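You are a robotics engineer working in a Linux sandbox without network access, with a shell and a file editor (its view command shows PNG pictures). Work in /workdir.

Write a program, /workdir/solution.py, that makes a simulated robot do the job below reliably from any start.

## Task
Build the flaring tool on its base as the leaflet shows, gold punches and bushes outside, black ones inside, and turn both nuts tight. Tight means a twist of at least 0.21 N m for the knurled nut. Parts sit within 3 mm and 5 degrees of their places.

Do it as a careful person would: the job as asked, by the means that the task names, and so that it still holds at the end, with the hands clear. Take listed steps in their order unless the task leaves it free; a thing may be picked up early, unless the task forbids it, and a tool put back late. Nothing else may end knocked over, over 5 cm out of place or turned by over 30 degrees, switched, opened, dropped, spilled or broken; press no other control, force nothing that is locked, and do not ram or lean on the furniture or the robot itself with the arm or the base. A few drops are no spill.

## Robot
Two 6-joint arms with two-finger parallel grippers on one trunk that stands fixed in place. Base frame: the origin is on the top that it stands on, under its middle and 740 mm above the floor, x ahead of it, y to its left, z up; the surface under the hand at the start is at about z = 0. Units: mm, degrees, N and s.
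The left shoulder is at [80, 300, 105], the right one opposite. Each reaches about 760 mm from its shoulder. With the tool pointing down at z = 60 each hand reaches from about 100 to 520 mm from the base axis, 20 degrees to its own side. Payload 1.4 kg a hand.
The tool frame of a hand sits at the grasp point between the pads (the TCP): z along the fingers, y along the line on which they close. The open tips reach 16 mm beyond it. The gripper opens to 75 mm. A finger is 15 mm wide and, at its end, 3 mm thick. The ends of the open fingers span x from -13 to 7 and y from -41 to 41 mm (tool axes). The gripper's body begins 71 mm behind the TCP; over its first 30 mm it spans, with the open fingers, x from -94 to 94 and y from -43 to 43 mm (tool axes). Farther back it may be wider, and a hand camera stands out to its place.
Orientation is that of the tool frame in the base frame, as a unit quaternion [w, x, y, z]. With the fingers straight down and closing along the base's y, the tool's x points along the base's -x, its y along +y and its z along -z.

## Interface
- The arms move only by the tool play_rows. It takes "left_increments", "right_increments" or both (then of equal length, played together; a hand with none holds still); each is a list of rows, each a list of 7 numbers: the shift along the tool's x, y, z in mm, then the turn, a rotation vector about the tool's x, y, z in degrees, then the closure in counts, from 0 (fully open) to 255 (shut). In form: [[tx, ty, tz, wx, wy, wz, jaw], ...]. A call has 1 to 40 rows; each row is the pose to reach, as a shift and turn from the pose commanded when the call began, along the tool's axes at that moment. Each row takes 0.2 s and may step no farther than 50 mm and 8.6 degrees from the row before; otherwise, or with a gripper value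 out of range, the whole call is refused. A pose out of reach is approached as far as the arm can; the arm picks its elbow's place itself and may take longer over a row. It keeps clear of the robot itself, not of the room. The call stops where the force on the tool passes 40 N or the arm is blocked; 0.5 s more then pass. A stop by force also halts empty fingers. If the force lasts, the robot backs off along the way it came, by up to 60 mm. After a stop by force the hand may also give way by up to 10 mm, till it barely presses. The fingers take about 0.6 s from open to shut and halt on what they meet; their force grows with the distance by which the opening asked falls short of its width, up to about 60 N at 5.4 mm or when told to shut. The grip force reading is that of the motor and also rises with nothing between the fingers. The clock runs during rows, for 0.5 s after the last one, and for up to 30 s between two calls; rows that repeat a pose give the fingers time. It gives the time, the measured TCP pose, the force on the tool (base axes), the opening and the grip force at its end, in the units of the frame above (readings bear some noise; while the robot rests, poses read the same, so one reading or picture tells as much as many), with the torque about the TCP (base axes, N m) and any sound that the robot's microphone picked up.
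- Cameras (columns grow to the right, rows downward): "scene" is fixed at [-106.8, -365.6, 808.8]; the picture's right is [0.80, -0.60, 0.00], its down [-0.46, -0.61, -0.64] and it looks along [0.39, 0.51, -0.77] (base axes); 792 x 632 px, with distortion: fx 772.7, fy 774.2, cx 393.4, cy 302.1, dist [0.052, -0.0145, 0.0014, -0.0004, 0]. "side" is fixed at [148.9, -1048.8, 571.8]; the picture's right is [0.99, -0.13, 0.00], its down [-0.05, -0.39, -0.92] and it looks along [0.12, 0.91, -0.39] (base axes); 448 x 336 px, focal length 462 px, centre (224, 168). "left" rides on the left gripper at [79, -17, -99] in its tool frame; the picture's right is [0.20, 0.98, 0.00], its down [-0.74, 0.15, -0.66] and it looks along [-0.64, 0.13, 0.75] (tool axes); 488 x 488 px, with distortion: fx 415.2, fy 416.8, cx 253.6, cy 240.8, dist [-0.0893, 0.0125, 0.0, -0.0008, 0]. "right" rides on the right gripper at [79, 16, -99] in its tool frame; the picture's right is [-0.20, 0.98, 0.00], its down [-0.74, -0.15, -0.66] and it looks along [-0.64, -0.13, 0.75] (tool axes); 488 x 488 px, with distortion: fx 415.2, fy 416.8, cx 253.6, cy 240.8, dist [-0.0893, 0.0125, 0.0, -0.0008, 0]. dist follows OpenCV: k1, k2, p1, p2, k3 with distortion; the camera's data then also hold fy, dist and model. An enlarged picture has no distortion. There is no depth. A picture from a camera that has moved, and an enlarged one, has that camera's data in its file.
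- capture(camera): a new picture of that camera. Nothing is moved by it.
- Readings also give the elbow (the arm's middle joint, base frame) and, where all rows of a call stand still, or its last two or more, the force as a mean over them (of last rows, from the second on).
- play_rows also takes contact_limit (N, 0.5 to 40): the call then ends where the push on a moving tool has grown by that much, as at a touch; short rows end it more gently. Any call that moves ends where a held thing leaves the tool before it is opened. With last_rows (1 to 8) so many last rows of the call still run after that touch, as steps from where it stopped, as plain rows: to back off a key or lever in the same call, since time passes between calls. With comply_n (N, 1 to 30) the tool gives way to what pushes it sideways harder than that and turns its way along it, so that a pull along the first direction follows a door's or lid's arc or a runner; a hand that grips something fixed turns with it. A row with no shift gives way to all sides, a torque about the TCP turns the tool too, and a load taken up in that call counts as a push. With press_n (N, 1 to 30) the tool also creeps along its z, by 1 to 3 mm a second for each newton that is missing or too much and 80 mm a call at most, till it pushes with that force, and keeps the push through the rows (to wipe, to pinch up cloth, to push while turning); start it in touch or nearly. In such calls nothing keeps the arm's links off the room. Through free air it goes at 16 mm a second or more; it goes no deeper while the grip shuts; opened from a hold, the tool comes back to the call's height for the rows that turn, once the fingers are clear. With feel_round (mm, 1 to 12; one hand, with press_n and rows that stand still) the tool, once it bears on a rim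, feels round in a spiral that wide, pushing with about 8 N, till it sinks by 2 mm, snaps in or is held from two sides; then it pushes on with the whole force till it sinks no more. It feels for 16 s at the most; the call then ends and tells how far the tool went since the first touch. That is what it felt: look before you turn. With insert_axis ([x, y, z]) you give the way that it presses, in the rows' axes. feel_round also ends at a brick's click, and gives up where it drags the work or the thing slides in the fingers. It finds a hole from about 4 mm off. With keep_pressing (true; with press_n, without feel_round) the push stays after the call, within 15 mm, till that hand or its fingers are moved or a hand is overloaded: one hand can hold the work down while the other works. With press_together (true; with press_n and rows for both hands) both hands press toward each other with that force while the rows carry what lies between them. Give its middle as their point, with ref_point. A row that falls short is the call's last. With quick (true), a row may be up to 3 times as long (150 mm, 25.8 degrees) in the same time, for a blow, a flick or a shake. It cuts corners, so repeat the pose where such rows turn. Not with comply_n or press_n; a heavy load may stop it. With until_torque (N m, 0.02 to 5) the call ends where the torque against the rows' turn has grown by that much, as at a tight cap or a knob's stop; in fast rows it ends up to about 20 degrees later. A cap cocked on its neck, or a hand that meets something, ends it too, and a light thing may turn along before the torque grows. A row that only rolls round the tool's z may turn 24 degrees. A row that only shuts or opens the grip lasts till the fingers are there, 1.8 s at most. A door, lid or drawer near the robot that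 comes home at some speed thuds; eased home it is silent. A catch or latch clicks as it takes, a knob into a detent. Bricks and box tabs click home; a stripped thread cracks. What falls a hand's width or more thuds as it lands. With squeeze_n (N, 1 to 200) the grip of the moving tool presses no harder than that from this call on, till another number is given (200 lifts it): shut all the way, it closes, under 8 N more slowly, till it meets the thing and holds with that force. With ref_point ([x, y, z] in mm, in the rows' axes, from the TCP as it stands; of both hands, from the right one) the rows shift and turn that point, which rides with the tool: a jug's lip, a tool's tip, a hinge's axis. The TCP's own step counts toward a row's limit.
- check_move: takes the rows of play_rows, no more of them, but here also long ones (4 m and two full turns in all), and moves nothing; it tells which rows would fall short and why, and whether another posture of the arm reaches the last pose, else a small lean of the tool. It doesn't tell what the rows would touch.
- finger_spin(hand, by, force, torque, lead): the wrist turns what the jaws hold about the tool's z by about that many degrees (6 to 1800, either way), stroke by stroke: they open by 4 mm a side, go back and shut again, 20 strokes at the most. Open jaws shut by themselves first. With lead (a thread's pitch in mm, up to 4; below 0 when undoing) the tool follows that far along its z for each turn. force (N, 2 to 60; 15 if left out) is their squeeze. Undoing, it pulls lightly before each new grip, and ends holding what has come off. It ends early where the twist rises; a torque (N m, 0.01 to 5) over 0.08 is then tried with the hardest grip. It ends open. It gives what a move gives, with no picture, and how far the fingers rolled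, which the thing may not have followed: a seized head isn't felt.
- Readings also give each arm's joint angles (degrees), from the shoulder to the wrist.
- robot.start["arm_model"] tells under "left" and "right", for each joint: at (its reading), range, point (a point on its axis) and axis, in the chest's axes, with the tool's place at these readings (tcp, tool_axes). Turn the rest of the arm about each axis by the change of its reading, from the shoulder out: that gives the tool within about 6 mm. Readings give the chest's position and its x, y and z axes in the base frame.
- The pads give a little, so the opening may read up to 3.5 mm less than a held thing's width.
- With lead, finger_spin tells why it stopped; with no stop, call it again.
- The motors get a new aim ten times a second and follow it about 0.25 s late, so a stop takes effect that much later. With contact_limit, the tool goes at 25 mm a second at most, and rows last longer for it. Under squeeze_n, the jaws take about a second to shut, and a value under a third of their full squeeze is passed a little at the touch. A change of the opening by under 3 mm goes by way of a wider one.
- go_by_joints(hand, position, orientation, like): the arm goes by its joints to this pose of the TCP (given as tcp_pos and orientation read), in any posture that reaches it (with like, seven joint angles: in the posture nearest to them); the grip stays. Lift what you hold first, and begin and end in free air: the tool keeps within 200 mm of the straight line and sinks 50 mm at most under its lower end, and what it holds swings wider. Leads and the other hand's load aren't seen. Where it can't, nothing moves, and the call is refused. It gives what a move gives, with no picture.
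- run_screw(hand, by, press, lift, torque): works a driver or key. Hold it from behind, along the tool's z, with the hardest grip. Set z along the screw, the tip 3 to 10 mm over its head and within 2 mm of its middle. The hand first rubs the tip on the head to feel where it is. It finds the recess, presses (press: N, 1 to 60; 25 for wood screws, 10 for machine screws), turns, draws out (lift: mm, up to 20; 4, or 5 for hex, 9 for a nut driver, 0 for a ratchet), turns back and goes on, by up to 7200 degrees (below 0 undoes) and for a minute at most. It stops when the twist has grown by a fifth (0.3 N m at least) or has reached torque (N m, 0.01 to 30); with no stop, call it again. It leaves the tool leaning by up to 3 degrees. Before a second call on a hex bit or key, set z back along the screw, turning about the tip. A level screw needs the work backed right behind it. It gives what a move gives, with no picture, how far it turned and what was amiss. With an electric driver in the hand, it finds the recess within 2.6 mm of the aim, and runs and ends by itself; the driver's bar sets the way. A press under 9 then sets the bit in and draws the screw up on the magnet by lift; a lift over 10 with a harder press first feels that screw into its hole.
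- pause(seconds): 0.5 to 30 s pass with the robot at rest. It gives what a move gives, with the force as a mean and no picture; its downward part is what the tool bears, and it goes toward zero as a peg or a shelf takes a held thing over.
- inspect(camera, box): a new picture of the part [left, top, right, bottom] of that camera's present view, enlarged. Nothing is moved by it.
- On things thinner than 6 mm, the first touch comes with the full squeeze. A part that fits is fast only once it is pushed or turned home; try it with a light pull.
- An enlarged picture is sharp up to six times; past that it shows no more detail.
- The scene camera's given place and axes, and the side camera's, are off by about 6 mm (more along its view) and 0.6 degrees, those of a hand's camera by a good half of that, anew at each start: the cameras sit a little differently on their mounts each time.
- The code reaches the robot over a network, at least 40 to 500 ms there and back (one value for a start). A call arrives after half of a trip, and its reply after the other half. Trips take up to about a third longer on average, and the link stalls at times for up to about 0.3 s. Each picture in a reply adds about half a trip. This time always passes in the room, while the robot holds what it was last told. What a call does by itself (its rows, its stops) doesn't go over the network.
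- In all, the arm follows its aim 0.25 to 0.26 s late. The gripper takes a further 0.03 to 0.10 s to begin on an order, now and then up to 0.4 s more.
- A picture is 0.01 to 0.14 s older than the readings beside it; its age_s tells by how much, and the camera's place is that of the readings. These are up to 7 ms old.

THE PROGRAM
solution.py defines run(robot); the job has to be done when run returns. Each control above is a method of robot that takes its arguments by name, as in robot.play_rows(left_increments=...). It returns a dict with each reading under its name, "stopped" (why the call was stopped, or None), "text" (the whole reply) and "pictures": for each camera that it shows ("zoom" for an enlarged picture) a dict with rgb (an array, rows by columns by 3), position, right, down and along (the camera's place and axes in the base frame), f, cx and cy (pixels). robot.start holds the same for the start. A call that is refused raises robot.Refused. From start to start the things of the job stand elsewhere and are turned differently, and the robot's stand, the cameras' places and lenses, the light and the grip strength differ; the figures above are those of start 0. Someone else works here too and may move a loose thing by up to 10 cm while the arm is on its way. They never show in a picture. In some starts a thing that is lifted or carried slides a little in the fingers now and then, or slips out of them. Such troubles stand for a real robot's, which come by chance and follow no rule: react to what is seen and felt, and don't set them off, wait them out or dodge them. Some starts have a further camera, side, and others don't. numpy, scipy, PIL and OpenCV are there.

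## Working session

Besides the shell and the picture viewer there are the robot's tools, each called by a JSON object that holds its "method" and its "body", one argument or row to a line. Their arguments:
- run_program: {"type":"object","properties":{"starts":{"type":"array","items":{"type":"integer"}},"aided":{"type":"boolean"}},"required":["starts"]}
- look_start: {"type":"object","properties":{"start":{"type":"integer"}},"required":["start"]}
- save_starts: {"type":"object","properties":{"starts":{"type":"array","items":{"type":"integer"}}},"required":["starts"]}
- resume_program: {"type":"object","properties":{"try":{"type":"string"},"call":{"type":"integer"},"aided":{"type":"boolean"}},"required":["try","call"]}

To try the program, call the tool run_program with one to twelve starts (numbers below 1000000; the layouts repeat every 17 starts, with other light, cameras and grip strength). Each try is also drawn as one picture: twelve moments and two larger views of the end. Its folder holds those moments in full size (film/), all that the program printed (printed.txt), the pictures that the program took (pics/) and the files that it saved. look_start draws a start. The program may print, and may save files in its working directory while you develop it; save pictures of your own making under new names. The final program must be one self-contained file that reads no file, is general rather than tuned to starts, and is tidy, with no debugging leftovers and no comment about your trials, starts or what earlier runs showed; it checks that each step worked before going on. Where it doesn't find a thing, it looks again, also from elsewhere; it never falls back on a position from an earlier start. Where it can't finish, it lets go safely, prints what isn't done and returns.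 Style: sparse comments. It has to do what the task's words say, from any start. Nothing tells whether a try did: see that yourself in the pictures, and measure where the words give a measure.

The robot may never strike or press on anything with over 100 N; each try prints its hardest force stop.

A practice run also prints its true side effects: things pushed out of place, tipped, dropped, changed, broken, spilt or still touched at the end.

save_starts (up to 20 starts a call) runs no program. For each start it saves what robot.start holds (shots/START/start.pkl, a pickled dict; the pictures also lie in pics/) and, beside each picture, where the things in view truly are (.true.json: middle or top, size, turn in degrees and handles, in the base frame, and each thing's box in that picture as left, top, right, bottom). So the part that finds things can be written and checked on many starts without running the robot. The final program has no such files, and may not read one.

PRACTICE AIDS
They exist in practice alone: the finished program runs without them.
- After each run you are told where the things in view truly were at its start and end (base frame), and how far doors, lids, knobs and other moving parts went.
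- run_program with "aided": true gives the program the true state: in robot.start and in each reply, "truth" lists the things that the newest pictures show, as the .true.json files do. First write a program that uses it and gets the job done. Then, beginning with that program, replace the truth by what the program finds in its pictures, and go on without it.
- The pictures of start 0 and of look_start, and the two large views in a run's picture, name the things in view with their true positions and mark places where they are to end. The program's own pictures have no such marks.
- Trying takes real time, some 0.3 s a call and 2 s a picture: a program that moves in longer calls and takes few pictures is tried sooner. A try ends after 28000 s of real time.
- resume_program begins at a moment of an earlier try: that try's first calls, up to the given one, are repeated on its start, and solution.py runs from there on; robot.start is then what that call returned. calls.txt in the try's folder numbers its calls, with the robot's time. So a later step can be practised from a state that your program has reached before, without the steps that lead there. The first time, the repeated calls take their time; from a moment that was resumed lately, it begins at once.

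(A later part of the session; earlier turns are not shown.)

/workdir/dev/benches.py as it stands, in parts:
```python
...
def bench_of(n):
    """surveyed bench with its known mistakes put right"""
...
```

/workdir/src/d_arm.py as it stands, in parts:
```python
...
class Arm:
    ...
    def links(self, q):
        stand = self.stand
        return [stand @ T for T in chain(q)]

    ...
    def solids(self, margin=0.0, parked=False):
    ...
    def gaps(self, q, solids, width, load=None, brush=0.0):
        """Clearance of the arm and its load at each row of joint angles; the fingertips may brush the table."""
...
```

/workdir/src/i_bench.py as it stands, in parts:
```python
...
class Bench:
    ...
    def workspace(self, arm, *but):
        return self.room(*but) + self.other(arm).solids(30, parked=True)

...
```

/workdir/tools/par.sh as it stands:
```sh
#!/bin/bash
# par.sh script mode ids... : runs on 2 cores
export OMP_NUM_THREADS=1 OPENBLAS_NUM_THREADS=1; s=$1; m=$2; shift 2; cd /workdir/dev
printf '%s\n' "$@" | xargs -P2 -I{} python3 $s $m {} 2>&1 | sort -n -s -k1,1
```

```bash
cd /workdir; cat dev/t_plan.py; cat dev/sol_full.py; cat dev/devrun.py; cat tools/build.py; cat tools/stats.py
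```

```text
from benches import *
def lean_of(stop):
    G=inv(stop.tool)@stop.part; return round(float(angle(G[:3,2],-UP)*np.sign(G[0,2])))
def pos(T): return '(%d,%d,%d)'%(T[0,3],T[1,3],heading(T[:2,0]))
THR=float(os.environ.get('THR',45))
def sim(b,out,parts=True):
    t0=time.time()
    for _ in range(8):
        if awkwardness(b,b.base.T)<THR: break
        p=plan_drag(b)
        if not p: break
        stop,pull,ways,blockers=p
        if blockers:
            c,s,T=plan_aside(b,blockers[0],avoid=[Thing(BASE,w).solids()[0] for w in ways[::3]])
            out.append('clear %s %.0f'%(blockers[0].shape.name,c))
            if not s: break
            blockers[0].T=T; continue
        a=awkwardness(b,b.base.T); old=b.base.T; b.relocate(b.base,ways[-1])
        out.append('drag %s lean %d %s>%s %.0f>%.0f'%(stop.arm.name[0],lean_of(stop),pos(old),pos(b.base.T),a,awkwardness(b,b.base.T)))
    out.append('awk %.0f t%.0f'%(awkwardness(b,b.base.T),time.time()-t0))
    for x in (-80,80):
        a,y,sp=plan_strokes(b,apply(b.base.T,(x,0,0))); out.append('%s%d'%(a and a.name[0],sp))
    if not parts: return
    for step in assembly_steps():
        for _ in range(14):
            seats=[s for s in step if not s.thing]
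            if not seats: break
            t0=time.time(); thing,stop,goal=plan_step(b,seats)
            nm=''.join(w[:2] for w in thing.shape.name.split())
            if isinstance(goal,Seat):
                G=(inv(stop.tool)@stop.part)[None]; s2=seat_site(b,stop.arm,thing,G,goal).best(0,0.5)
                if not s2: print(out,stop.arm.name,lean_of(stop),stop.cost,goal.shape.name,thing.shape.name)
                out.append('%s:%s%d/%.0f/%.0f%s'%(nm,stop.arm.name[0].upper(),lean_of(stop),stop.cost,s2.cost,'' if time.time()-t0<8 else ' t%.0f'%(time.time()-t0)))
                goal.thing=thing; thing.on=b.base; thing.T=b.base.T@goal.T
            else:
                out.append('[%s:%s%d/%.0f %s>%s t%.0f]'%(nm,stop.arm.name[0].upper(),lean_of(stop),stop.cost,pos(thing.T),pos(goal),time.time()-t0)); thing.T=goal; thing.on=None; thing.staged+=1
        else: out.append('LOOP')
if __name__=='__main__':
    parts=sys.argv[1]=='all'
    for n in map(int,sys.argv[2:]):
        b=bench_of(n); out=[]
        for a in b.arms: a.failures=[]
        for a in b.arms: a.read=a.rest.copy()
        try: sim(b,out,parts)
        except Trouble as e: out.append('FAIL %s'%e)
        print(n,' '.join(out),flush=True)
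import sys,os,shutil; sys.path[:0]=['/workdir/dev','/workdir/src']
from devrun import *
import m_main
RESUME_FROM=None
def run(robot):
    robot=Spy(robot)
    if RESUME_FROM: RESUME[0]='/workdir/runs/%s/state/%d.pkl'%RESUME_FROM; robot.n=RESUME_FROM[1]
    try: m_main.run(robot)
    except Exception as e: log(traceback.format_exc()); print('CRASH',repr(e))
    flush_pics(); log('calls',robot.n)
"""dev only: logging of fits and moves, truth seeding"""
import sys,os,time,traceback; sys.path[:0]=['/workdir/dev','/workdir/src']
from truth import *
import c_vision
from draw import draw
np.set_printoptions(linewidth=200,suppress=True,precision=1)
LOG=open('log.txt','a'); T0=time.time(); N=[0]; ROBOT=[None]
def log(*a): print('%4d %4d'%(time.time()-T0,ROBOT[0].t if ROBOT[0] else 0),*a,file=LOG,flush=True)
CAP=[4500]
class Spy:
    def __init__(s,r): s.r=r; s.start=r.start; s.Refused=r.Refused; s.t=0; s.n=int(os.environ.get('N0',0)); ROBOT[0]=s; s.views=[]
    def __getattr__(s,k):
        f=getattr(s.r,k)
        def g(**kw):
            if time.time()-T0>CAP[0]: raise TimeoutError('dev cap')
            o=f(**kw); s.n+=1; s.t=o.get('time_s',s.t)
            if o.get('stopped'): log('   STOP',k,s.n,o['stopped'])
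            if k=='finger_spin' or 'sound' in o.get('text','').lower() or any(w in o.get('text','') for w in('click','thud','crack','slid','left the','out of reach','short')): log('   TEXT',s.n,' | '.join(l for l in o['text'].split('\n') if not l.startswith(('left_','right_','chest','time_s')))[:400],o.get('left_joint angles'),o.get('right_joint angles'))
            return o
        return g
PEND=[]
def flush_pics():
    views=[]
    for f in PEND:
        if not any(f.view.rgb is v.rgb for v in views): views.append(f.view)
    for v in views:
        os.makedirs('fits',exist_ok=True); n=getattr(v,'number',0)
        cv2.imwrite('fits/%04d.jpg'%n,draw(v,PEND,1.5 if v.size[0]<600 else 1,mask=False),[1,85])
        d={k:x for k,x in vars(v).items() if k not in('tone','fields','shades','arm','rgb','mask')}
        with open('fits/%04d.pkl'%n,'wb') as o: _P(o).dump((d,cv2.imencode('.png',v.rgb)[1],[f.args for f in PEND if f.view.rgb is v.rgb]))
    PEND.clear()
def load_fits(f):
    d,png,args=load(f); v=c_vision.View.__new__(c_vision.View); vars(v).update(d); v.rgb=cv2.imdecode(png,1)
    v.tone=cv2.GaussianBlur(16*np.sqrt(v.rgb.astype(np.float32)+8),(0,0),0.7); v.mask=cv2.imdecode(args[0][0],0); return v,[a[1:] for a in args]
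_init=c_vision.Fit.__init__; _vinit=c_vision.View.__init__
def vinit(s,*a,**k):
    flush_pics(); _vinit(s,*a,**k); s.number=ROBOT[0].n if ROBOT[0] else 0
def init(s,view,things,*a,**k):
    if not QUIET[0]: s.args=(cv2.imencode('.png',view.mask)[1],[Thing(t.shape,t.T) for t in things],a,k)
    _init(s,view,things,*a,**k)
    if not QUIET[0]:
        if PEND and PEND[-1].view.rgb is not view.rgb: flush_pics()
        PEND.append(s)
        log('   fit#%d %-13s sup %.2f sc %.2f n %d'%(getattr(view,'number',0),getattr(things[0].shape,'name','tips'),s.support,s.score,s.count),s.x,np.sqrt(np.diag(s.covariance))[:3].round(2))
QUIET=[False]
c_vision.Fit.__init__=init; c_vision.View.__init__=vinit
def start_number(): return int(os.getcwd().split('start')[-1].split('_')[0])
import builtins; builtins.log=log
def seed(bench):
    from b_shapes import BOARD,BASE,RACK,Thing,BOARD_STOCK
    L=layout(start_number()); B=board_pose(L)
    bench.board=Thing(BOARD,B); bench.base=Thing(BASE,base_pose(L)); bench.things=[bench.board,bench.base]
    bench.things+=[Thing(sh,B@shift(x,y,z),bench.board) for sh,x,y,z in BOARD_STOCK]
    for t in L:
        sh=NAMES[t['name']]
        if sh in (DOWEL,DIE_PLATE,PUNCH_PLATE,BACKING_PLATE): bench.things.append(Thing(sh,flat(*t['centre'],t['yaw'])@shift(z=-sh.hi[2]/2)))
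        if sh is BACKING_PLATE:
            for s in (-1,1):
                T=flat(*t['centre'][:2],0,t['yaw'])@shift(y=90*s)
                if T[0,3]<t['centre'][0]: bench.things.append(Thing(RACK,T@turn(2,90)))
    bench.walls=[box((600,-400,0),(900,500,300)),box((-300,max(B[1,3]+340,500),0),(900,1200,900))]
import b_shapes
SHAPES={s.name:s for s in list(vars(b_shapes).values())+list(b_shapes.BUSH.values())+list(b_shapes.PUNCH.values()) if isinstance(s,b_shapes.Shape)}
class _P(pickle.Pickler):
    def persistent_id(s,o):
        if isinstance(o,b_shapes.Shape): return o.name
        if isinstance(o,Spy): return 'robot'
class _U(pickle.Unpickler):
    def persistent_load(s,k): return ROBOT[0] if k=='robot' else SHAPES[k]
def save(o,name=None):
    os.makedirs('state',exist_ok=True)
    with open(name or 'state/%d.pkl'%ROBOT[0].n,'wb') as f: _P(f).dump(o)
def load(f): return _U(open(f,'rb')).load()
RESUME=[None]
def checkpoint(bench): flush_pics(); save(bench); log('checkpoint',ROBOT[0].n)
def resumed(bench):
    if RESUME[0]:
        b=load(RESUME[0]); b.steps=getattr(b,'steps',bench.steps); return b
    return bench
builtins.checkpoint=checkpoint; builtins.resumed=resumed
"""build.py OUT : joins src/ into one file without the dev lines"""
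import glob,re,sys,ast
HEAD='''"""Builds the flaring tool with two arms.

The parts are found by laying their edge models on the pictures. Each arm is first calibrated against the base
and the parts block. Every part is then picked, measured in the fingers, fitted under the hand's camera and
checked in its place; at the end the nuts are turned down in turns until they stop.
"""
'''
out=[HEAD]
for f in sorted(glob.glob('/workdir/src/[a-m]_*.py')):
    lines=[l for l in open(f).read().split('\n') if not re.match(r'from \w+ import \*|\s*(\w+ and )?(log|checkpoint)\(|\s*bench.steps = steps;',l)]
    out.append('\n'.join(lines).strip('\n')+'\n\n')
s='\n'.join(out).rstrip('\n')+'\n'
tree=ast.parse(s)
assert not re.search(r'(?<![.\w])(log|checkpoint|resumed|open)\(',s)
open(sys.argv[1],'w').write(s)
print(len(s.split('\n')),'lines; long:',[i+1 for i,l in enumerate(s.split('\n')) if len(l)>125])
names=[n.name for n in ast.walk(tree) if isinstance(n,(ast.FunctionDef,ast.ClassDef))]+[t.id for n in tree.body if isinstance(n,ast.Assign) for x in n.targets for t in ast.walk(x) if isinstance(t,ast.Name)]
print('unused:',[n for n in names if len(re.findall(r'\b%s\b'%n,s))<2 and n not in('run',)])
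top=[n.name for n in tree.body if isinstance(n,(ast.FunctionDef,ast.ClassDef))]+[t.id for n in tree.body if isinstance(n,ast.Assign) for x in n.targets for t in ast.walk(x) if isinstance(t,ast.Name)]
print('twice:',sorted({n for n in top if top.count(n)>1}))
import sys,re,collections
for d in sys.argv[1:]:
    L=open(d+'/log.txt').read().split('\n'); cur=None; out=[]; sb=collections.Counter(); stops=[]
    for l in L:
        m=re.match(r'\s*(\d+)\s+(\d+) == (.*?) (left|right) ',l)
        if m: cur=[m.group(3),m.group(4)[0],0,'seat' in l,int(m.group(1))]; out.append(cur)
        if ' place ' in l and cur: cur[2]+=1
        if 'SETBACK' in l: sb[l.split('SETBACK ')[1][:60]]+=1
        if 'passed its limit' in l or 'blocked' in l: stops.append(re.sub(r'\s+',' ',l)[:110])
    print(d,'t',L[-2].split()[:2],' '.join('%s%s%s'%(o[0].replace('black ','b').replace('gold ','g').replace(' plate','P'),'' if o[3] else '>','' if o[2]<2 else '(x%d)'%o[2]) for o in out))
    for k,v in sb.items(): print('     ',v,k)
    for s in stops[:6]: print('     ',s)
```

```bash
cd /workdir; cat src/j_survey.py; cat src/a_geo.py
```

```text
from i_bench import *


# ---------------------------------------------------------------- the first look round

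def calibrate(bench):
    """Each arm looks at the base and the board from several sides."""
    calibration = Calibration(bench.arms)
    marks = {thing: calibration.landmark(thing.T) for thing in (bench.base, bench.board)}
    for arm in bench.arms:
        visited, good = [], 0
        bench.park(bench.other(arm))
        while good < 7 and len(visited) < 12:
            for target in [bench.board] * (arm.side > 0 and len(visited) % 3 != 2) + [bench.base]:
                point = target.T[:3, 3] + 30 * UP
                q, eyes, slant = viewpoints(arm, point, (280, 340, 420))
                cost = 3 * np.maximum(slant - 45, 0) + 0.15 * travel(q, arm.q) + 0.1 * norm(eyes - point, axis=1)
                cost -= np.min([travel(q, v) for v in visited], 0) if visited else 0
                k = first_free(arm, q, cost, bench.airspace(arm), FULL_OPEN)
                if k is not None:
                    break
            else:
                raise Trouble("the %s arm finds no place to look from" % arm.name)
            bench.go(arm, q[k], hold=3)
            if not visited:
                calibration.set_mount(arm, fit_fingertips(arm.look((110, 100, 400, 390))))
            visited.append(q[k])
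            view, used = bench.hand_view(arm), False
            for thing in sorted(marks, key=lambda t: t is not target):
                arm.repose(view)
                if thing is target or view.shows(view.project(thing.centre[None]))[0]:
                    group = bench.group(thing)
                    search, spin = (55, 6) if good + used == 0 else (25, 3) if good < 4 else (10, 0)
                    fit = Fit(view, group, (15, 15, 15, 3, 3, 3), bench.room(*group), reach=6 if good < 3 else 4,
                              search=search, tries=spins(view.eye - thing.centre, spin), keep=2)
                    if fit.support > 0.5 and fit.count > 150:
                        calibration.add(view, marks[thing], fit)
                        calibration.solve()
                        used = True
                        for t, mark in marks.items():
                            bench.relocate(t, calibration.pose(mark))
            good += used
        if good < 3:
            raise Trouble("the %s camera does not see the base" % arm.name)


WANTED = {PUNCH_PLATE: 1, BACKING_PLATE: 1, DIE_PLATE: 1, RACK: 1, DOWEL: 2, COLLAR: 2, SPRING: 2, NUT: 2,
          **{shape: 2 for shape in [*BUSH.values(), *PUNCH.values()]}}


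def missing(bench):
    return [shape for shape, count in WANTED.items() if sum(t.shape is shape for t in bench.things) < count]


def table_cells(bench):
    x, y = grid(*(np.arange(lo + 60, hi - 30, 22) for lo, hi in TABLE))
    P = np.stack([x, y, 0 * x], 1)
    P[:, 2] = floor_under(P, [t.solids()[0] for t in bench.things if not t.shape.round and t.shape is not LEAFLET]) + 6
    return P


def sees(bench, view, P):
    return view.shows(view.project(P), 12) & ~hidden(P, view.eye, solids_of(bench.things))


def tiles(bench, view, P):
    """Enlarged parts of the scene picture that cover these points."""
    uv, size = view.project(P), view.size / 3.2
    left = np.ones(len(uv), bool)
    while left.any():
        corners = np.clip(uv[left][::3] - size / 2, 0, view.size - size)
        holds = ((uv > corners[:, None] + 14 * (corners[:, None] > 0))
                 & (uv < corners[:, None] + size - 14 * (corners[:, None] + size < view.size - 1))).all(2)
        k = (holds & left).sum(1).argmax()
        if not (holds[k] & left).any():
            return
        left &= ~holds[k]
        yield bench.scene_view(np.r_[corners[k], corners[k] + size])


def overview(bench):
    """The scene camera's picture with the arms left out, and enlarged parts of it."""
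    P, whole, close = table_cells(bench), None, []
    for _ in range(5):
        bench.unveil(P[bench.on_table(P)])
        view = bench.scene_view()
        seen = sees(bench, view, P)
        whole = view.filled(whole) if whole else view
        bench.widen(whole)
        seen &= bench.on_table(P)
        close += tiles(bench, view, P[seen])
        uv = view.project(P)
        P = P[~seen & ((uv > 12) & (uv < view.size - 13)).all(1) & ~hidden(P, view.eye, solids_of(bench.things) + FIXTURES)]
        if bench.on_table(P).sum() < 15 or seen.sum() < 10:
            break
    return whole, close


def lookouts(bench, whole, close):
    """Wide views of the table, each with the closer views that go with it: the scene camera's, then the hands'."""
    yield whole, close
    P = table_cells(bench)
    P = P[bench.on_table(P)]
    unseen = ~np.any([sees(bench, view, P) for view in close], 0)
    for _ in range(2):
        while unseen.any():
            busy = np.min([norm(P[unseen] - t.centre, axis=1) for t in bench.things if t.shape is not LEAFLET], 0)
            crowd = (norm(P[unseen][:, None] - P[unseen], axis=2) < 110) @ (1 / (40 + busy) ** 2)
            point = bench.hints.pop(0) if bench.hints else P[unseen][crowd.argmax()]
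            unseen &= norm(P - point, axis=1) > 35
            arm = bench.nearer(point)
            if bench.look_from(arm, point, (230, 280, 330)) is not None:
                view = bench.hand_view(arm)
                unseen &= ~(sees(bench, view, P) & (norm(P - view.eye, axis=1) < 380))
                yield view, [view]
        unseen[:] = True


def look_over(bench, thing, spin=6):
    """Places a plate, the base or the parts block by views from two sides; tells whether it is there."""
    loose, group, sights = thing.shape in PLATES, bench.group(thing), []
    C = np.diag(np.square([8 + spin, 8 + spin, *((6, 5, 5) if loose else (2, 0.5, 0.5)), spin]))
    arm = bench.nearer(thing.centre)
    for search in (24 + spin, 8):
        for arm in (arm, bench.other(arm)):
            sight = bench.look_from(arm, thing.centre, (240, 290, 340), lambda s: 30 * abs(s @ thing.T[:3, 0]) + sum(
                2 * np.maximum(45 - angle(s, earlier), 0) for earlier in sights))
            if sight is not None:
                break
        else:
            break
        view, others = bench.hand_view(arm), bench.room(*group)
        fit = Fit(view, group, C, others, reach=5, search=search, tries=spins(UP, spin * (not sights), 2))
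        if fit.support < 0.48 or (loose and not looks_right(view, fit, others, 0.57)):
            break
        bench.relocate(thing, fit.T if loose else flat(*fit.T[:2, 3], 0, heading(fit.T[:2, 0])))
        C = fit.covariance + np.diag(np.square([1.6] * 3 + [0.5] * 3))
        sights.append(sight)
    return bool(sights)


def forget(bench, thing):
    bench.things.remove(thing)
    bench.refuted.append(thing)
    bench.hints.append(thing.centre)


def search(bench, whole, close):
    """Looks round until every part is found."""
    for wide, close in lookouts(bench, whole, close):
        bench.widen(wide)
        for shape in (s for s in missing(bench) if not s.round):
            worth, thing = find_slab(wide, shape, bench.things)
            if worth > 0.55 and bench.on_table(thing.centre):
                bench.things.append(thing)
                if shape in PLATES and not look_over(bench, thing):
                    bench.things.remove(thing)
        shapes = [s for s in missing(bench) if s.round]
        found = [f for view in close for f in find_pins(copy.copy(view), shapes, bench.things)] if shapes else []
        for worth, thing in sorted(found, key=lambda f: -f[0]):
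            known = bench.things + bench.refuted * (wide.arm is None)
            fresh = all(norm(thing.centre - t.centre) > 9 for t in known if t.shape.round)
            if fresh and thing.shape in missing(bench) and bench.on_table(thing.centre):
                if worth > (0.92 if wide.arm else 1.05):
                    bench.things.append(thing)
                elif not wide.arm and all(norm(thing.centre - point) > 30 for point in bench.hints):
                    bench.hints.append(thing.centre)
        log('  missing', [s.name for s in missing(bench)], bench.limits)
        if missing(bench) in ([], [RACK]):
            break
    bench.hints = []


def survey(bench):
    bench.things, found = [], {}
    whole, close = overview(bench)
    for shape in (BOARD, BASE, LEAFLET):
        worth, thing = find_slab(whole, shape, bench.things)
        if worth > 0.55:
            found[shape] = thing
            bench.things += [thing] + (stocked(thing) if shape is BOARD else [])
    if BASE not in found or BOARD not in found:
        raise Trouble("cannot find the base and the parts block")
    bench.base, bench.board, bench.leaflet = found[BASE], found[BOARD], found.get(LEAFLET)
    for thing in (bench.base, bench.board):
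        at = whole.ground(whole.project(thing.centre), thing.centre[2] - thing.T[2, 3])
        bench.relocate(thing, flat(*at[:2], 0, heading(thing.T[:2, 0])))
    bench.screens = [] if bench.leaflet else [box((540, -350, 0), (900, 450, 260))]
    calibrate(bench)
    now = [t for t in bench.things if t.shape is not LEAFLET]
    fit = Fit(whole, now, (10, 10, 10, 0.8, 0.8, 0.8), reach=4, search=30, tries=spins(UP, 1.5))
    bench.scene_pose = inv(fit.move) @ bench.scene_pose
    for view in [whole] + close:
        view.T = bench.scene_pose
    if bench.leaflet:
        bench.leaflet.T = inv(fit.move) @ bench.leaflet.T
        bench.screens = [box((85, -213, 0), (160, 213, 140)).moved(bench.leaflet.T @ inv(LEAFLET_SLANT)),
                         box((0, -215, -5), (303, 215, 4)).moved(bench.leaflet.T)]
    bench.surveyed = True
    search(bench, whole, close)
import copy
import functools
import itertools

import cv2
import numpy as np
from numpy.linalg import inv, norm
from scipy.spatial.transform import Rotation


# ---------------------------------------------------------------- geometry (mm, degrees)

def shift(x=0.0, y=0.0, z=0.0):
    x, y, z = np.broadcast_arrays(x, y, z)
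    T = np.tile(np.eye(4), x.shape + (1, 1))
    T[..., 0, 3], T[..., 1, 3], T[..., 2, 3] = x, y, z
    return T


def turn(axis, angle):
    a = np.radians(angle)
    i, j = (axis + 1) % 3, (axis + 2) % 3
    T = np.tile(np.eye(4), np.shape(a) + (1, 1))
    T[..., i, i] = T[..., j, j] = np.cos(a)
    T[..., j, i], T[..., i, j] = np.sin(a), -np.sin(a)
    return T


def frame(R, p):
    T = np.eye(4)
    T[:3, :3], T[:3, 3] = R, p
    return T


def flat(x, y, z, yaw):
    return shift(x, y, z) @ turn(2, yaw)


def from_twist(v):
    return frame(Rotation.from_rotvec(v[3:], degrees=True).as_matrix(), v[:3])


def twist(T):
    return np.concatenate([T[..., :3, 3], Rotation.from_matrix(T[..., :3, :3]).as_rotvec(degrees=True)], -1)


def apply(T, P):
    return np.asarray(P, float) @ np.swapaxes(T[..., :3, :3], -1, -2) + (
        T[..., None, :3, 3] if T.ndim > 2 else T[:3, 3])


def unit(v):
    return v / np.maximum(norm(v, axis=-1, keepdims=True), 1e-12)


def heading(v):
    return np.degrees(np.arctan2(v[..., 1], v[..., 0]))


def angle(a, b):
    return np.degrees(np.arccos(np.clip((unit(a) * unit(b)).sum(-1), -1, 1)))


def grid(*axes):
    return np.array(list(itertools.product(*axes)), float).T


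def along(a, b):
    """A frame midway between two points whose z runs from the first to the second."""
    z = unit(b - a)
    x = unit(np.cross(z, np.eye(3)[np.argmin(abs(z))]))
    return frame(np.stack([x, np.cross(z, x), z], 1), (a + b) / 2)


UP = np.array([0.0, 0.0, 1.0])
DOWN = turn(1, 180)


class Solid:
    """A box, or a cylinder about its z axis."""

    def __init__(self, T, half, rounded=False):
        self.T, self.half, self.rounded = T, np.array(half, float), rounded
        self.extent = abs(T[:3, :3]) @ self.half

    def moved(self, T):
        return Solid(T @ self.T, self.half, self.rounded)

    def local(self, P):
        return (P - self.T[:3, 3]) @ self.T[:3, :3]

    def distance(self, P):
        L = self.local(P)
        d = abs(L) - self.half
        if self.rounded:
            d = np.stack([np.hypot(L[..., 0], L[..., 1]) - self.half[0], d[..., 2]], -1)
        return norm(np.maximum(d, 0), axis=-1) + np.minimum(d.max(-1), 0)

    def blocks(self, P, eye, shrink=0.0):
        o = self.local(P)
        d = self.local(eye) - o
        d = np.where(abs(d) < 1e-9, 1e-9, d)
        half = self.half - shrink
        a, b = (-half - o) / d, (half - o) / d
        near, far = np.minimum(a, b).max(-1), np.maximum(a, b).min(-1)
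        if self.rounded:
            dd = (d[..., :2] ** 2).sum(-1)
            mid = -(o[..., :2] * d[..., :2]).sum(-1) / dd
            w = np.sqrt(np.maximum(mid ** 2 - ((o[..., :2] ** 2).sum(-1) - half[0] ** 2) / dd, 0))
            near, far = np.maximum(near, mid - w), np.minimum(far, mid + w)
        return np.maximum(near, 0) < np.minimum(far, 1)

    def corners(self):
        if self.rounded:
            a, z = grid(np.arange(16) * np.pi / 8, (-1, 1))
            return apply(self.T, np.stack([np.cos(a), np.sin(a), z], 1) * self.half)
        return apply(self.T, grid((-1, 1), (-1, 1), (-1, 1)).T * self.half)


def box(lo, hi):
    lo, hi = np.array(lo, float), np.array(hi, float)
    return Solid(shift(*(lo + hi) / 2), (hi - lo) / 2)


def rod(a, b, r):
    a, b = np.array(a, float), np.array(b, float)
    return Solid(along(a, b), (r, r, norm(b - a) / 2), True)


def clearance(P, radii, solids, cap=12.0, floor=0.0):
    """Least gap between each set of spheres P[i] and the solids or the table."""
    gap = np.minimum((P[..., 2] - radii - floor).min(-1), cap)
    reach = radii.max() + cap
    lo, hi = P.min(1) - reach, P.max(1) + reach
    for s in solids:
        c = s.T[:3, 3]
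        rows = np.flatnonzero(((c + s.extent > lo) & (c - s.extent < hi)).all(1) & (gap > -1))
        if len(rows):
            i, j = np.nonzero(P[rows, :, 2] < c[2] + s.extent[2] + radii + cap)
            np.minimum.at(gap, rows[i], s.distance(P[rows[i], j]) - radii[j])
    return gap
```

```bash
cd /workdir; sed -n 1,60p dev/benches.py; sed -i 's/self.other(arm).solids(30, parked=True)/self.other(arm).solids(PM, parked=True)/' src/i_bench.py; sed -i 's/^FOLDS = /import os; PM=float(os.environ.get("PM",30))\nFOLDS = /' src/i_bench.py; time (PM=15 tools/par.sh t_plan.py all 4 5); time (PM=-100 tools/par.sh t_plan.py all 4 5)
```

```text
import sys,os; sys.path[:0]=['/workdir/dev','/workdir/src']
os.makedirs('/tmp/w',exist_ok=True); os.chdir('/tmp/w')
from devrun import *
from k_moves import *
import builtins
def bench_of(n):
    """surveyed bench with its known mistakes put right"""
    b=load(f'/workdir/benches/{n if n!=15 else 3}.pkl'); lay=layout(n)
    if not hasattr(b,'leaflet'): b.leaflet=[t for t in b.things if t.shape is LEAFLET][0]
    b.rng,b.setbacks=np.random.default_rng(0),0
    def put(shape,old,T):
        t=min((t for t in b.things if t.shape is shape),key=lambda t:norm(t.centre[:2]-old)); t.T=T
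    if n==6: put(DOWEL,(472,-15),shift(459,462,0))
    if n==9: put(DOWEL,(286,510),shift(306,546,0))
    if n==13: put(BACKING_PLATE,(492,-143),flat(562,-484,22,-100))
    if n==15:
        b.relocate(b.base,base_pose(lay)); b.relocate(b.board,board_pose(lay))
        for sh in PLATES:
            t=[x for x in lay if NAMES[x['name']] is sh][0]; put(sh,(0,0),flat(*t['centre'],t['yaw'])@shift(z=-sh.hi[2]/2))
        put(RACK,(0,0),flat(431,-185,0,6))
        for sh in (DOWEL,*PUNCH.values()):
            for t,x in zip([t for t in b.things if t.shape is sh],[x for x in lay if NAMES[x['name']] is sh]):
                t.T=shift(*x['centre'])@(turn(2,x['yaw']-90)@turn(1,83) if sh is not DOWEL else np.eye(4))@shift(z=-20)
        b.leaflet.T=shift(-5,30,0)@b.leaflet.T; b.screens=[s.moved(shift(-5,30,0)) for s in b.screens]
    return b
4 drag r lean -15 (430,-171,-2)>(195,-100,-19) 458>30 awk 30 t1 r245 r245 do:L15/4/3 do:L5/2/4 [dipl:L20/5 (185,-261,39)>(155,75,90) t8] dipl:R-10/2/4 blbu:L-15/2/2 blbu:L-15/2/2 gobu:L-10/2/2 gobu:L10/3/6 co:R20/7/5 co:L-15/2/13 sp:L-20/2/3 sp:L-30/2/3 pupl:R-11/2/3 gopu:R45/9/7 gopu:L-50/8/9 blpu:L-75/4/16 blpu:R-50/13/9 bapl:R0/2/4 nu:L-20/2/3 nu:L-25/2/3
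5 drag r lean -20 (272,43,176)>(160,-42,-139) 144>25 awk 25 t1 l240 r245 do:L0/2/2 do:L-40/3/3 dipl:R-10/2/4 blbu:L0/2/2 blbu:L-5/2/2 gobu:L0/2/2 gobu:L0/2/2 co:L15/3/4 co:L15/3/9 sp:L-20/2/3 sp:L-20/2/3 pupl:R-10/2/3 gopu:L-50/8/7 t12 [blpu:L-95/2 (141,108,-134)>(330,50,-59) t20] blpu:R-50/6/9 [blpu:R90/8 (227,184,140)>(305,-75,-90) t21] blpu:R60/3/10 [gopu:L65/2 (564,274,-153)>(405,450,119) t9] gopu:L-55/6/10 bapl:R-10/4/3 nu:L-10/4/3 nu:L-15/2/3
4 drag r lean -15 (430,-171,-2)>(195,-100,-19) 458>30 awk 30 t0 r245 r245 do:L15/4/3 do:L5/2/4 dipl:L-20/4/5 blbu:L-15/2/2 blbu:L-15/2/2 gobu:L-10/2/2 gobu:L10/3/6 co:R20/7/5 co:L-15/2/13 sp:L-20/2/3 sp:L-30/2/3 pupl:R-11/2/3 gopu:R45/9/7 gopu:L-50/8/9 blpu:L-75/4/16 blpu:R-50/13/9 bapl:R0/2/4 nu:L-20/2/3 nu:L-25/2/3
5 drag r lean -20 (272,43,176)>(160,-42,-139) 144>25 awk 25 t0 l240 r245 do:L0/2/2 do:L-40/3/3 dipl:R-10/2/4 blbu:L0/2/2 blbu:L-5/2/2 gobu:L0/2/2 gobu:L0/2/2 co:L15/3/4 co:L15/3/9 sp:L-20/2/3 sp:L-20/2/3 pupl:R-10/2/3 gopu:L-50/8/7 t14 blpu:R55/20/8 t9 [blpu:L-95/2 (141,108,-134)>(330,25,-59) t19] blpu:R60/4/10 [gopu:L65/2 (564,274,-153)>(405,450,150) t11] gopu:L-50/7/8 bapl:R-10/4/3 nu:L-10/4/3 nu:L-15/2/3
real	1m16.638s
user	1m54.122s
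sys	0m2.243s

real	1m4.552s
user	1m31.886s
sys	0m1.981s
```

```bash
cd /workdir; ls runs | tail -10; grep -n "SETBACK\|TEXT\|STOP\|== " runs/032_start60/log.txt | cut -c1-330 | tail -50
```

```text
031_start57
031_start58
032_start59
032_start60
032_start61
032_start62
032_start63
032_start64
032_start65
032_start66
447: 783  714 == gold bush left [273.2 454.7  33.5] seat 2 [-0.  0. 13.  0. 10.  0.]
464: 827  750 == gold bush left [273.4 506.7  33.5] seat 2 [-0.  0. 13. -0. 10. -0.]
481: 871  788 == collar left [377.  402.3  40. ] seat 3 [  0.  -0.  13.  -0. -15.   0.]
502: 929  841 == collar left [377.2 454.3  40. ] seat 3 [ -0.   0.  13.  -0. -15.  -0.]
523:1007  898 == spring left [429.  402.1  54. ] seat 2 [-0. -0.  3. -0. 20.  0.]
542:1068  948 == spring left [429.2 454.1  54. ] seat 2 [ 0.  0.  3. -0. 20.  0.]
564:1142 1007 == punch plate right [ 226.9 -224.9   15.3] seat 3 [ 0. -0.  7. -0. 15.  0.]
567:1151 1017    STOP play_rows 556 stopped in row 6 (right hand): the force on the tool changed by as much as was asked; the commanded pose now lies on the row's line, as far along as the tool got
568:1151 1017 SETBACK the fingers met something beside the punch plate
574:1218 1072 == punch plate right [ 229.7 -232.2   14.3] seat 6 [-0. -0.  7. -0. 10. -0.]
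577:1225 1079    STOP play_rows 601 stopped in row 5 (right hand): the force on the tool changed by as much as was asked; the commanded pose now lies on the row's line, as far along as the tool got
578:1225 1079 SETBACK the fingers met something beside the punch plate
584:1303 1136 == punch plate right [ 229.5 -232.2   14.2] seat 5 [-0. -0.  7. -0. 10. -0.]
587:1311 1144    STOP play_rows 644 stopped in row 5 (right hand): the force on the tool changed by as much as was asked; the commanded pose now lies on the row's line, as far along as the tool got
588:1311 1144 SETBACK the fingers met something beside the punch plate
594:1382 1200 == punch plate right [ 229.4 -232.3   14.2] seat 4 [-0.  0.  7.  0. 25.  0.]
597:1394 1214    STOP play_rows 687 stopped in row 5 (right hand): the force on the tool changed by as much as was asked; the commanded pose now lies on the row's line, as far along as the tool got
598:1394 1214 SETBACK the fingers met something beside the punch plate
604:1462 1267 == punch plate right [ 229.9 -232.3   14.5] seat 5 [ 0.  -0.  10.5 -0.  30.   0. ]
607:1473 1281    STOP play_rows 729 stopped in row 6 (right hand): the force on the tool changed by as much as was asked; the commanded pose now lies on the row's line, as far along as the tool got
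608:1473 1281 SETBACK the fingers met something beside the punch plate
614:1538 1335 == punch plate right [ 230.  -232.1   14.3] seat 3 [-14.5   0.   10.9  -0.   15.    0. ]
635:1598 1387 == black punch left [269.4 320.   24.7] seat 3 [ 0.  0. 11.  0. 20.  0.]
655:1673 1435 == gold punch right [210.1 304.1   5.1] seat 11 [ -0.  -0.  11.   0. -40.   0.]
658:1684 1451    TEXT 843 right hand out of reach, approached as far as the arm can: row 3 (row 3: the arm would meet the robot's body; short by 6.0 mm and 0.0 degrees) | right joints allow a turn about the tool's z of: [20.0, 0.0] [-40.8, -36.0, 0.0, 114.8, 77.2, 92.2, 2.1] [81.8, 56.6, 0.0, 43.6, 42.4, 112.0, 26.9]
659:1684 1451 SETBACK the fingers met something beside the gold punch
663:1738 1490 == gold punch right [210.5 307.1   6.4] seat 9 [ -0.  -0.  11.   0. -40.  -0.]
666:1749 1506    TEXT 876 right hand out of reach, approached as far as the arm can: row 3 (row 3: the arm would meet the robot's body; short by 7.0 mm and 0.0 degrees) | right joints allow a turn about the tool's z of: [20.0, -10.0] [-44.0, -36.0, 0.0, 110.0, 81.2, 91.9, 1.9] [81.9, 56.6, 0.0, 43.7, 42.1, 112.6, 26.9]
667:1749 1506 SETBACK the fingers met something beside the gold punch
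671:1802 1545 == gold punch right [210.1 306.9   6.9] seat 9 [ -0.   0.  11.  -0. -40.  -0.]
674:1813 1558    TEXT 910 right hand out of reach, approached as far as the arm can: row 3 (row 3: the arm would meet the robot's body; short by 8.0 mm and 0.0 degrees) | right joints allow a turn about the tool's z of: [20.0, -10.0] [-43.7, -36.1, 0.0, 110.2, 81.0, 92.0, 2.0] [82.0, 56.3, 0.0, 44.2, 41.7, 112.5, 27.1]
675:1813 1558 SETBACK the fingers met something beside the gold punch
679:1864 1596 == gold punch right [210.  306.9   6.9] seat 9 [  0.   0.  11.  -0. -40.   0.]
682:1872 1610    TEXT 943 right hand out of reach, approached as far as the arm can: row 3 (row 3: the arm would meet the robot's body; short by 8.0 mm and 0.0 degrees) | right joints allow a turn about the tool's z of: [20.0, -10.0] [-43.2, -35.8, 0.0, 109.9, 81.3, 92.0, 2.2] [81.9, 56.6, 0.0, 43.6, 41.9, 112.5, 26.9]
683:1872 1610 SETBACK the fingers met something beside the gold punch
687:1926 1648 == gold punch right [210.5 306.5   6.9] seat 9 [  0.   0.  13.  -0. -40.   0.]
690:1936 1663    TEXT 976 right hand out of reach, approached as far as the arm can: row 3 (row 3: the arm would meet the robot's body; short by 4.0 mm and 0.0 degrees) | right joints allow a turn about the tool's z of: [20.0, -10.0] [-44.0, -35.8, 0.0, 110.2, 80.9, 91.7, 1.6] [82.0, 55.7, 0.0, 45.3, 41.2, 112.6, 27.1]
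691:1936 1663 SETBACK the fingers met something beside the gold punch
695:1988 1702 == gold punch right [210.9 306.8   7.6] seat 9 [ -0.  -0.  11.   0. -40.  -0.]
698:1999 1717    TEXT 1010 right hand out of reach, approached as far as the arm can: row 4 (row 4: the arm would meet the robot's body; short by 7.0 mm and 0.0 degrees) | right joints allow a turn about the tool's z of: [20.0, -10.0] [-43.9, -35.5, 0.0, 109.7, 81.1, 91.8, 1.6] [82.0, 56.5, 0.0, 43.8, 41.9, 112.6, 26.9]
699:1999 1717 SETBACK the fingers met something beside the gold punch
703:2054 1756 == gold punch right [210.3 306.7   7.1] seat 9 [  0.  -0.  11.   0. -40.   0.]
706:2065 1771    TEXT 1043 right hand out of reach, approached as far as the arm can: row 3 (row 3: the arm would meet the robot's body; short by 7.0 mm and 0.0 degrees) | right joints allow a turn about the tool's z of: [20.0, -10.0] [-44.3, -35.5, 0.0, 109.9, 81.0, 91.3, 1.1] [81.9, 56.5, 0.0, 43.8, 41.8, 112.5, 27.0]
707:2065 1771 SETBACK the fingers met something beside the gold punch
711:2119 1810 == gold punch left [387.4 603.    4.9] seat 13 [  0.  -0.  11.  -0. -45.   0.]
733:2200 1871 == gold punch right [210.6 306.7   6.9] seat 12 [  0.   0.  13.  -0. -45.   0.]
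737:2221 1901    TEXT 1118 right hand out of reach, approached as far as the arm can: row 6 (row 6: the arm would meet the robot's body; short by 3.0 mm and 0.0 degrees) | right joints allow a turn about the tool's z of: [0.0, -20.0] [-41.3, -35.3, 0.0, 114.8, 77.2, 91.3, 0.3] [80.0, 58.7, 0.0, 43.9, 41.2, 103.8, 19.0]
742:2239 1910 SETBACK no free path for the right arm
744:2262 1928 SETBACK no free path for the right arm
746:2281 1943 SETBACK no free path for the right arm
```

```bash
cd /workdir; cat > /tmp/t1.py <<'E'
import sys; sys.path[:0]=['/workdir/dev','/workdir/src']
from benches import *
b=bench_of(9); L,R=b.arms
for a in b.arms: a.errors[:]=0
# joint angles: 7 values -> mine
def mine(j): return np.array([j[0],j[1],j[3],j[4],j[5]-90,j[6]])
print(b.arms[0].rest)
for jl,jr in (([-40.8,-36.0,0.0,114.8,77.2,92.2,2.1],[81.8,56.6,0.0,43.6,42.4,112.0,26.9]),([-41.3,-35.3,0.0,114.8,77.2,91.3,0.3],[80.0,58.7,0.0,43.9,41.2,103.8,19.0])):
  for s in (1,-1):
   for s2 in (1,-1):
    q=mine(jr)*(1,1,1,1,s,s2)
    print(R.links(q)[-1][:3,3].round(), R.links(q)[-1][:3,2].round(2),[round(R.gaps(q[None],[x],22)[0],1) for x in L.solids(10,parked=True)],[round(R.gaps(q[None],[x],22)[0],1) for x in L.solids(30,parked=True)])
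E
python3 /tmp/t1.py
```

```text
[ 42. -35. 115.  76.   0.   0.]
[189. 291.  55.] [ 0.5  0.5 -0.7] [np.float64(-6.0), np.float64(-8.4), np.float64(12.0), np.float64(7.9), np.float64(12.0), np.float64(12.0), np.float64(-6.2)] [np.float64(-26.0), np.float64(-28.4), np.float64(12.0), np.float64(-25.5), np.float64(1.0), np.float64(0.6), np.float64(-26.2)]
[225. 277.  67.] [ 0.5  0.5 -0.7] [np.float64(-3.0), np.float64(-5.3), np.float64(12.0), np.float64(7.9), np.float64(12.0), np.float64(12.0), np.float64(-6.2)] [np.float64(-23.0), np.float64(-25.3), np.float64(12.0), np.float64(-25.5), np.float64(-7.0), np.float64(-8.3), np.float64(-26.2)]
[ 65. 300.  67.] [-0.3  0.6 -0.7] [np.float64(-67.3), np.float64(-54.7), np.float64(12.0), np.float64(7.9), np.float64(12.0), np.float64(12.0), np.float64(-6.2)] [np.float64(-87.3), np.float64(-74.7), np.float64(12.0), np.float64(-25.5), np.float64(6.6), np.float64(12.0), np.float64(-26.2)]
[103. 304.  55.] [-0.3  0.6 -0.7] [np.float64(-55.0), np.float64(-57.0), np.float64(12.0), np.float64(7.9), np.float64(12.0), np.float64(12.0), np.float64(-6.2)] [np.float64(-75.0), np.float64(-77.0), np.float64(12.0), np.float64(-25.5), np.float64(6.6), np.float64(12.0), np.float64(-26.2)]
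[190. 291.  30.] [ 0.3  0.5 -0.8] [np.float64(1.2), np.float64(3.5), np.float64(12.0), np.float64(12.0), np.float64(12.0), np.float64(12.0), np.float64(6.0)] [np.float64(-24.1), np.float64(-21.1), np.float64(12.0), np.float64(-6.1), np.float64(1.0), np.float64(5.3), np.float64(-15.3)]
[217. 282.  36.] [ 0.3  0.5 -0.8] [np.float64(3.2), np.float64(-1.4), np.float64(12.0), np.float64(12.0), np.float64(12.0), np.float64(12.0), np.float64(6.0)] [np.float64(-24.3), np.float64(-24.4), np.float64(12.0), np.float64(-6.1), np.float64(0.1), np.float64(-2.6), np.float64(-15.3)]
[112. 301.  36.] [-0.1  0.6 -0.8] [np.float64(-39.5), np.float64(-33.7), np.float64(12.0), np.float64(12.0), np.float64(12.0), np.float64(12.0), np.float64(6.0)] [np.float64(-59.5), np.float64(-53.7), np.float64(12.0), np.float64(-6.1), np.float64(1.0), np.float64(5.3), np.float64(-15.3)]
[140. 300.  30.] [-0.1  0.6 -0.8] [np.float64(-37.6), np.float64(-37.9), np.float64(12.0), np.float64(12.0), np.float64(12.0), np.float64(12.0), np.float64(6.0)] [np.float64(-57.6), np.float64(-57.9), np.float64(12.0), np.float64(-6.1), np.float64(1.0), np.float64(5.3), np.float64(-15.3)]
```

```bash
cd /workdir; (PM=18 tools/par.sh t_plan.py all 4 9); (PM=22 tools/par.sh t_plan.py all 4 9)
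```

```text
4 drag r lean -15 (430,-171,-2)>(195,-100,-19) 458>30 awk 30 t1 r245 r245 do:L15/4/3 do:L5/2/4 [bapl:R0/2 (408,-386,85)>(355,-125,90) t10] [bapl:R0/2 (355,-125,90)>(405,-150,119) t17] [bapl:R0/2 (405,-150,119)>(380,-100,119) t18] [bapl:R0/2 (380,-100,119)>(405,-150,119) t21] [bapl:R0/2 (405,-150,119)>(405,-175,29) t18] [blbu:L-10/2 (247,53,1)>(305,425,0) t10] [gopu:R70/2 (446,-46,-104)>(130,75,-59) t17] [bapl:R-5/2 (405,-175,29)>(405,-200,0) t11] [gopu:R70/2 (130,75,-59)>(405,-75,180) t13] [gopu:R70/2 (405,-75,180)>(405,-100,150) t15] [blbu:L-10/2 (245,105,1)>(405,425,0) t12] [nu:L-10/3 (403,57,1)>(455,325,0) t13] [bapl:R-5/2 (405,-200,0)>(405,-200,0) t12] [gopu:R70/2 (405,-100,150)>(405,-100,180) t14] LOOP blbu:L-10/2/2 blbu:L-15/2/2 gobu:L-10/2/2 gobu:L10/3/6 co:R20/7/7 co:L20/3/9 sp:L-20/2/3 sp:L-30/2/3 pupl:R-11/2/3 gopu:L50/8/7 gopu:R50/10/7 blpu:L-75/4/16 blpu:R-50/13/9 bapl:R-5/2/5 nu:L-15/2/3 nu:L-25/2/3
9 clear die plate 9 drag l lean -20 (391,208,93)>(215,20,39) 197>0 awk 0 t13 l240 l240 do:L5/5/3 do:L0/3/2 dipl:R-10/2/4 blbu:L-10/2/2 blbu:L-10/2/2 gobu:L-10/2/2 gobu:L-10/2/2 co:L15/3/9 co:L15/3/4 sp:L-20/2/3 sp:L-20/2/3 pupl:R-15/3/3 blpu:L-20/3/4 gopu:L50/10/11 t13 gopu:L-50/13/7 blpu:L-75/3/21 bapl:R-15/3/3 nu:L-10/3/4 nu:L-20/2/3
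4 drag r lean -15 (430,-171,-2)>(195,-100,-19) 458>30 awk 30 t1 r245 r245 do:L15/4/3 do:L5/2/4 [bapl:R0/2 (408,-386,85)>(355,-125,90) t10] [bapl:R0/2 (355,-125,90)>(405,-150,119) t16] [bapl:R0/2 (405,-150,119)>(380,-100,119) t16] [bapl:R0/2 (380,-100,119)>(405,-150,119) t17] [bapl:R0/2 (405,-150,119)>(405,-175,29) t15] [blbu:L-10/2 (247,53,1)>(305,425,0) t7] [gopu:R70/2 (446,-46,-104)>(130,75,-59) t14] [bapl:R-5/2 (405,-175,29)>(405,-200,0) t12] [gopu:R70/2 (130,75,-59)>(405,-75,180) t13] [gopu:R70/2 (405,-75,180)>(405,-100,150) t17] [blbu:L-10/2 (245,105,1)>(405,425,0) t10] [nu:L-10/3 (403,57,1)>(455,325,0) t14] [bapl:R-5/2 (405,-200,0)>(405,-200,0) t11] [gopu:R70/2 (405,-100,150)>(405,-100,180) t15] LOOP blbu:L-10/2/2 blbu:L-15/2/2 gobu:L-10/2/2 gobu:L10/3/6 co:R20/7/7 co:L20/3/9 sp:L-20/2/3 sp:L-30/2/3 pupl:R-11/2/3 gopu:L50/8/7 gopu:R50/10/7 blpu:L-75/4/16 blpu:R-50/13/9 bapl:R-5/2/5 nu:L-15/2/3 nu:L-25/2/3
9 clear die plate 9 drag l lean -20 (391,208,93)>(215,20,39) 197>0 awk 0 t9 l240 l240 do:L5/5/3 do:L0/3/2 dipl:R-10/2/4 blbu:L-10/2/2 blbu:L-10/2/2 gobu:L-10/2/2 gobu:L-10/2/2 co:L15/3/9 co:L15/3/4 sp:L-20/2/3 sp:L-20/2/3 pupl:R-15/3/3 blpu:L-20/3/4 gopu:L50/10/11 t9 gopu:L-50/13/7 blpu:L-75/3/21 bapl:R-15/3/3 nu:L-10/3/4 nu:L-20/2/3
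```

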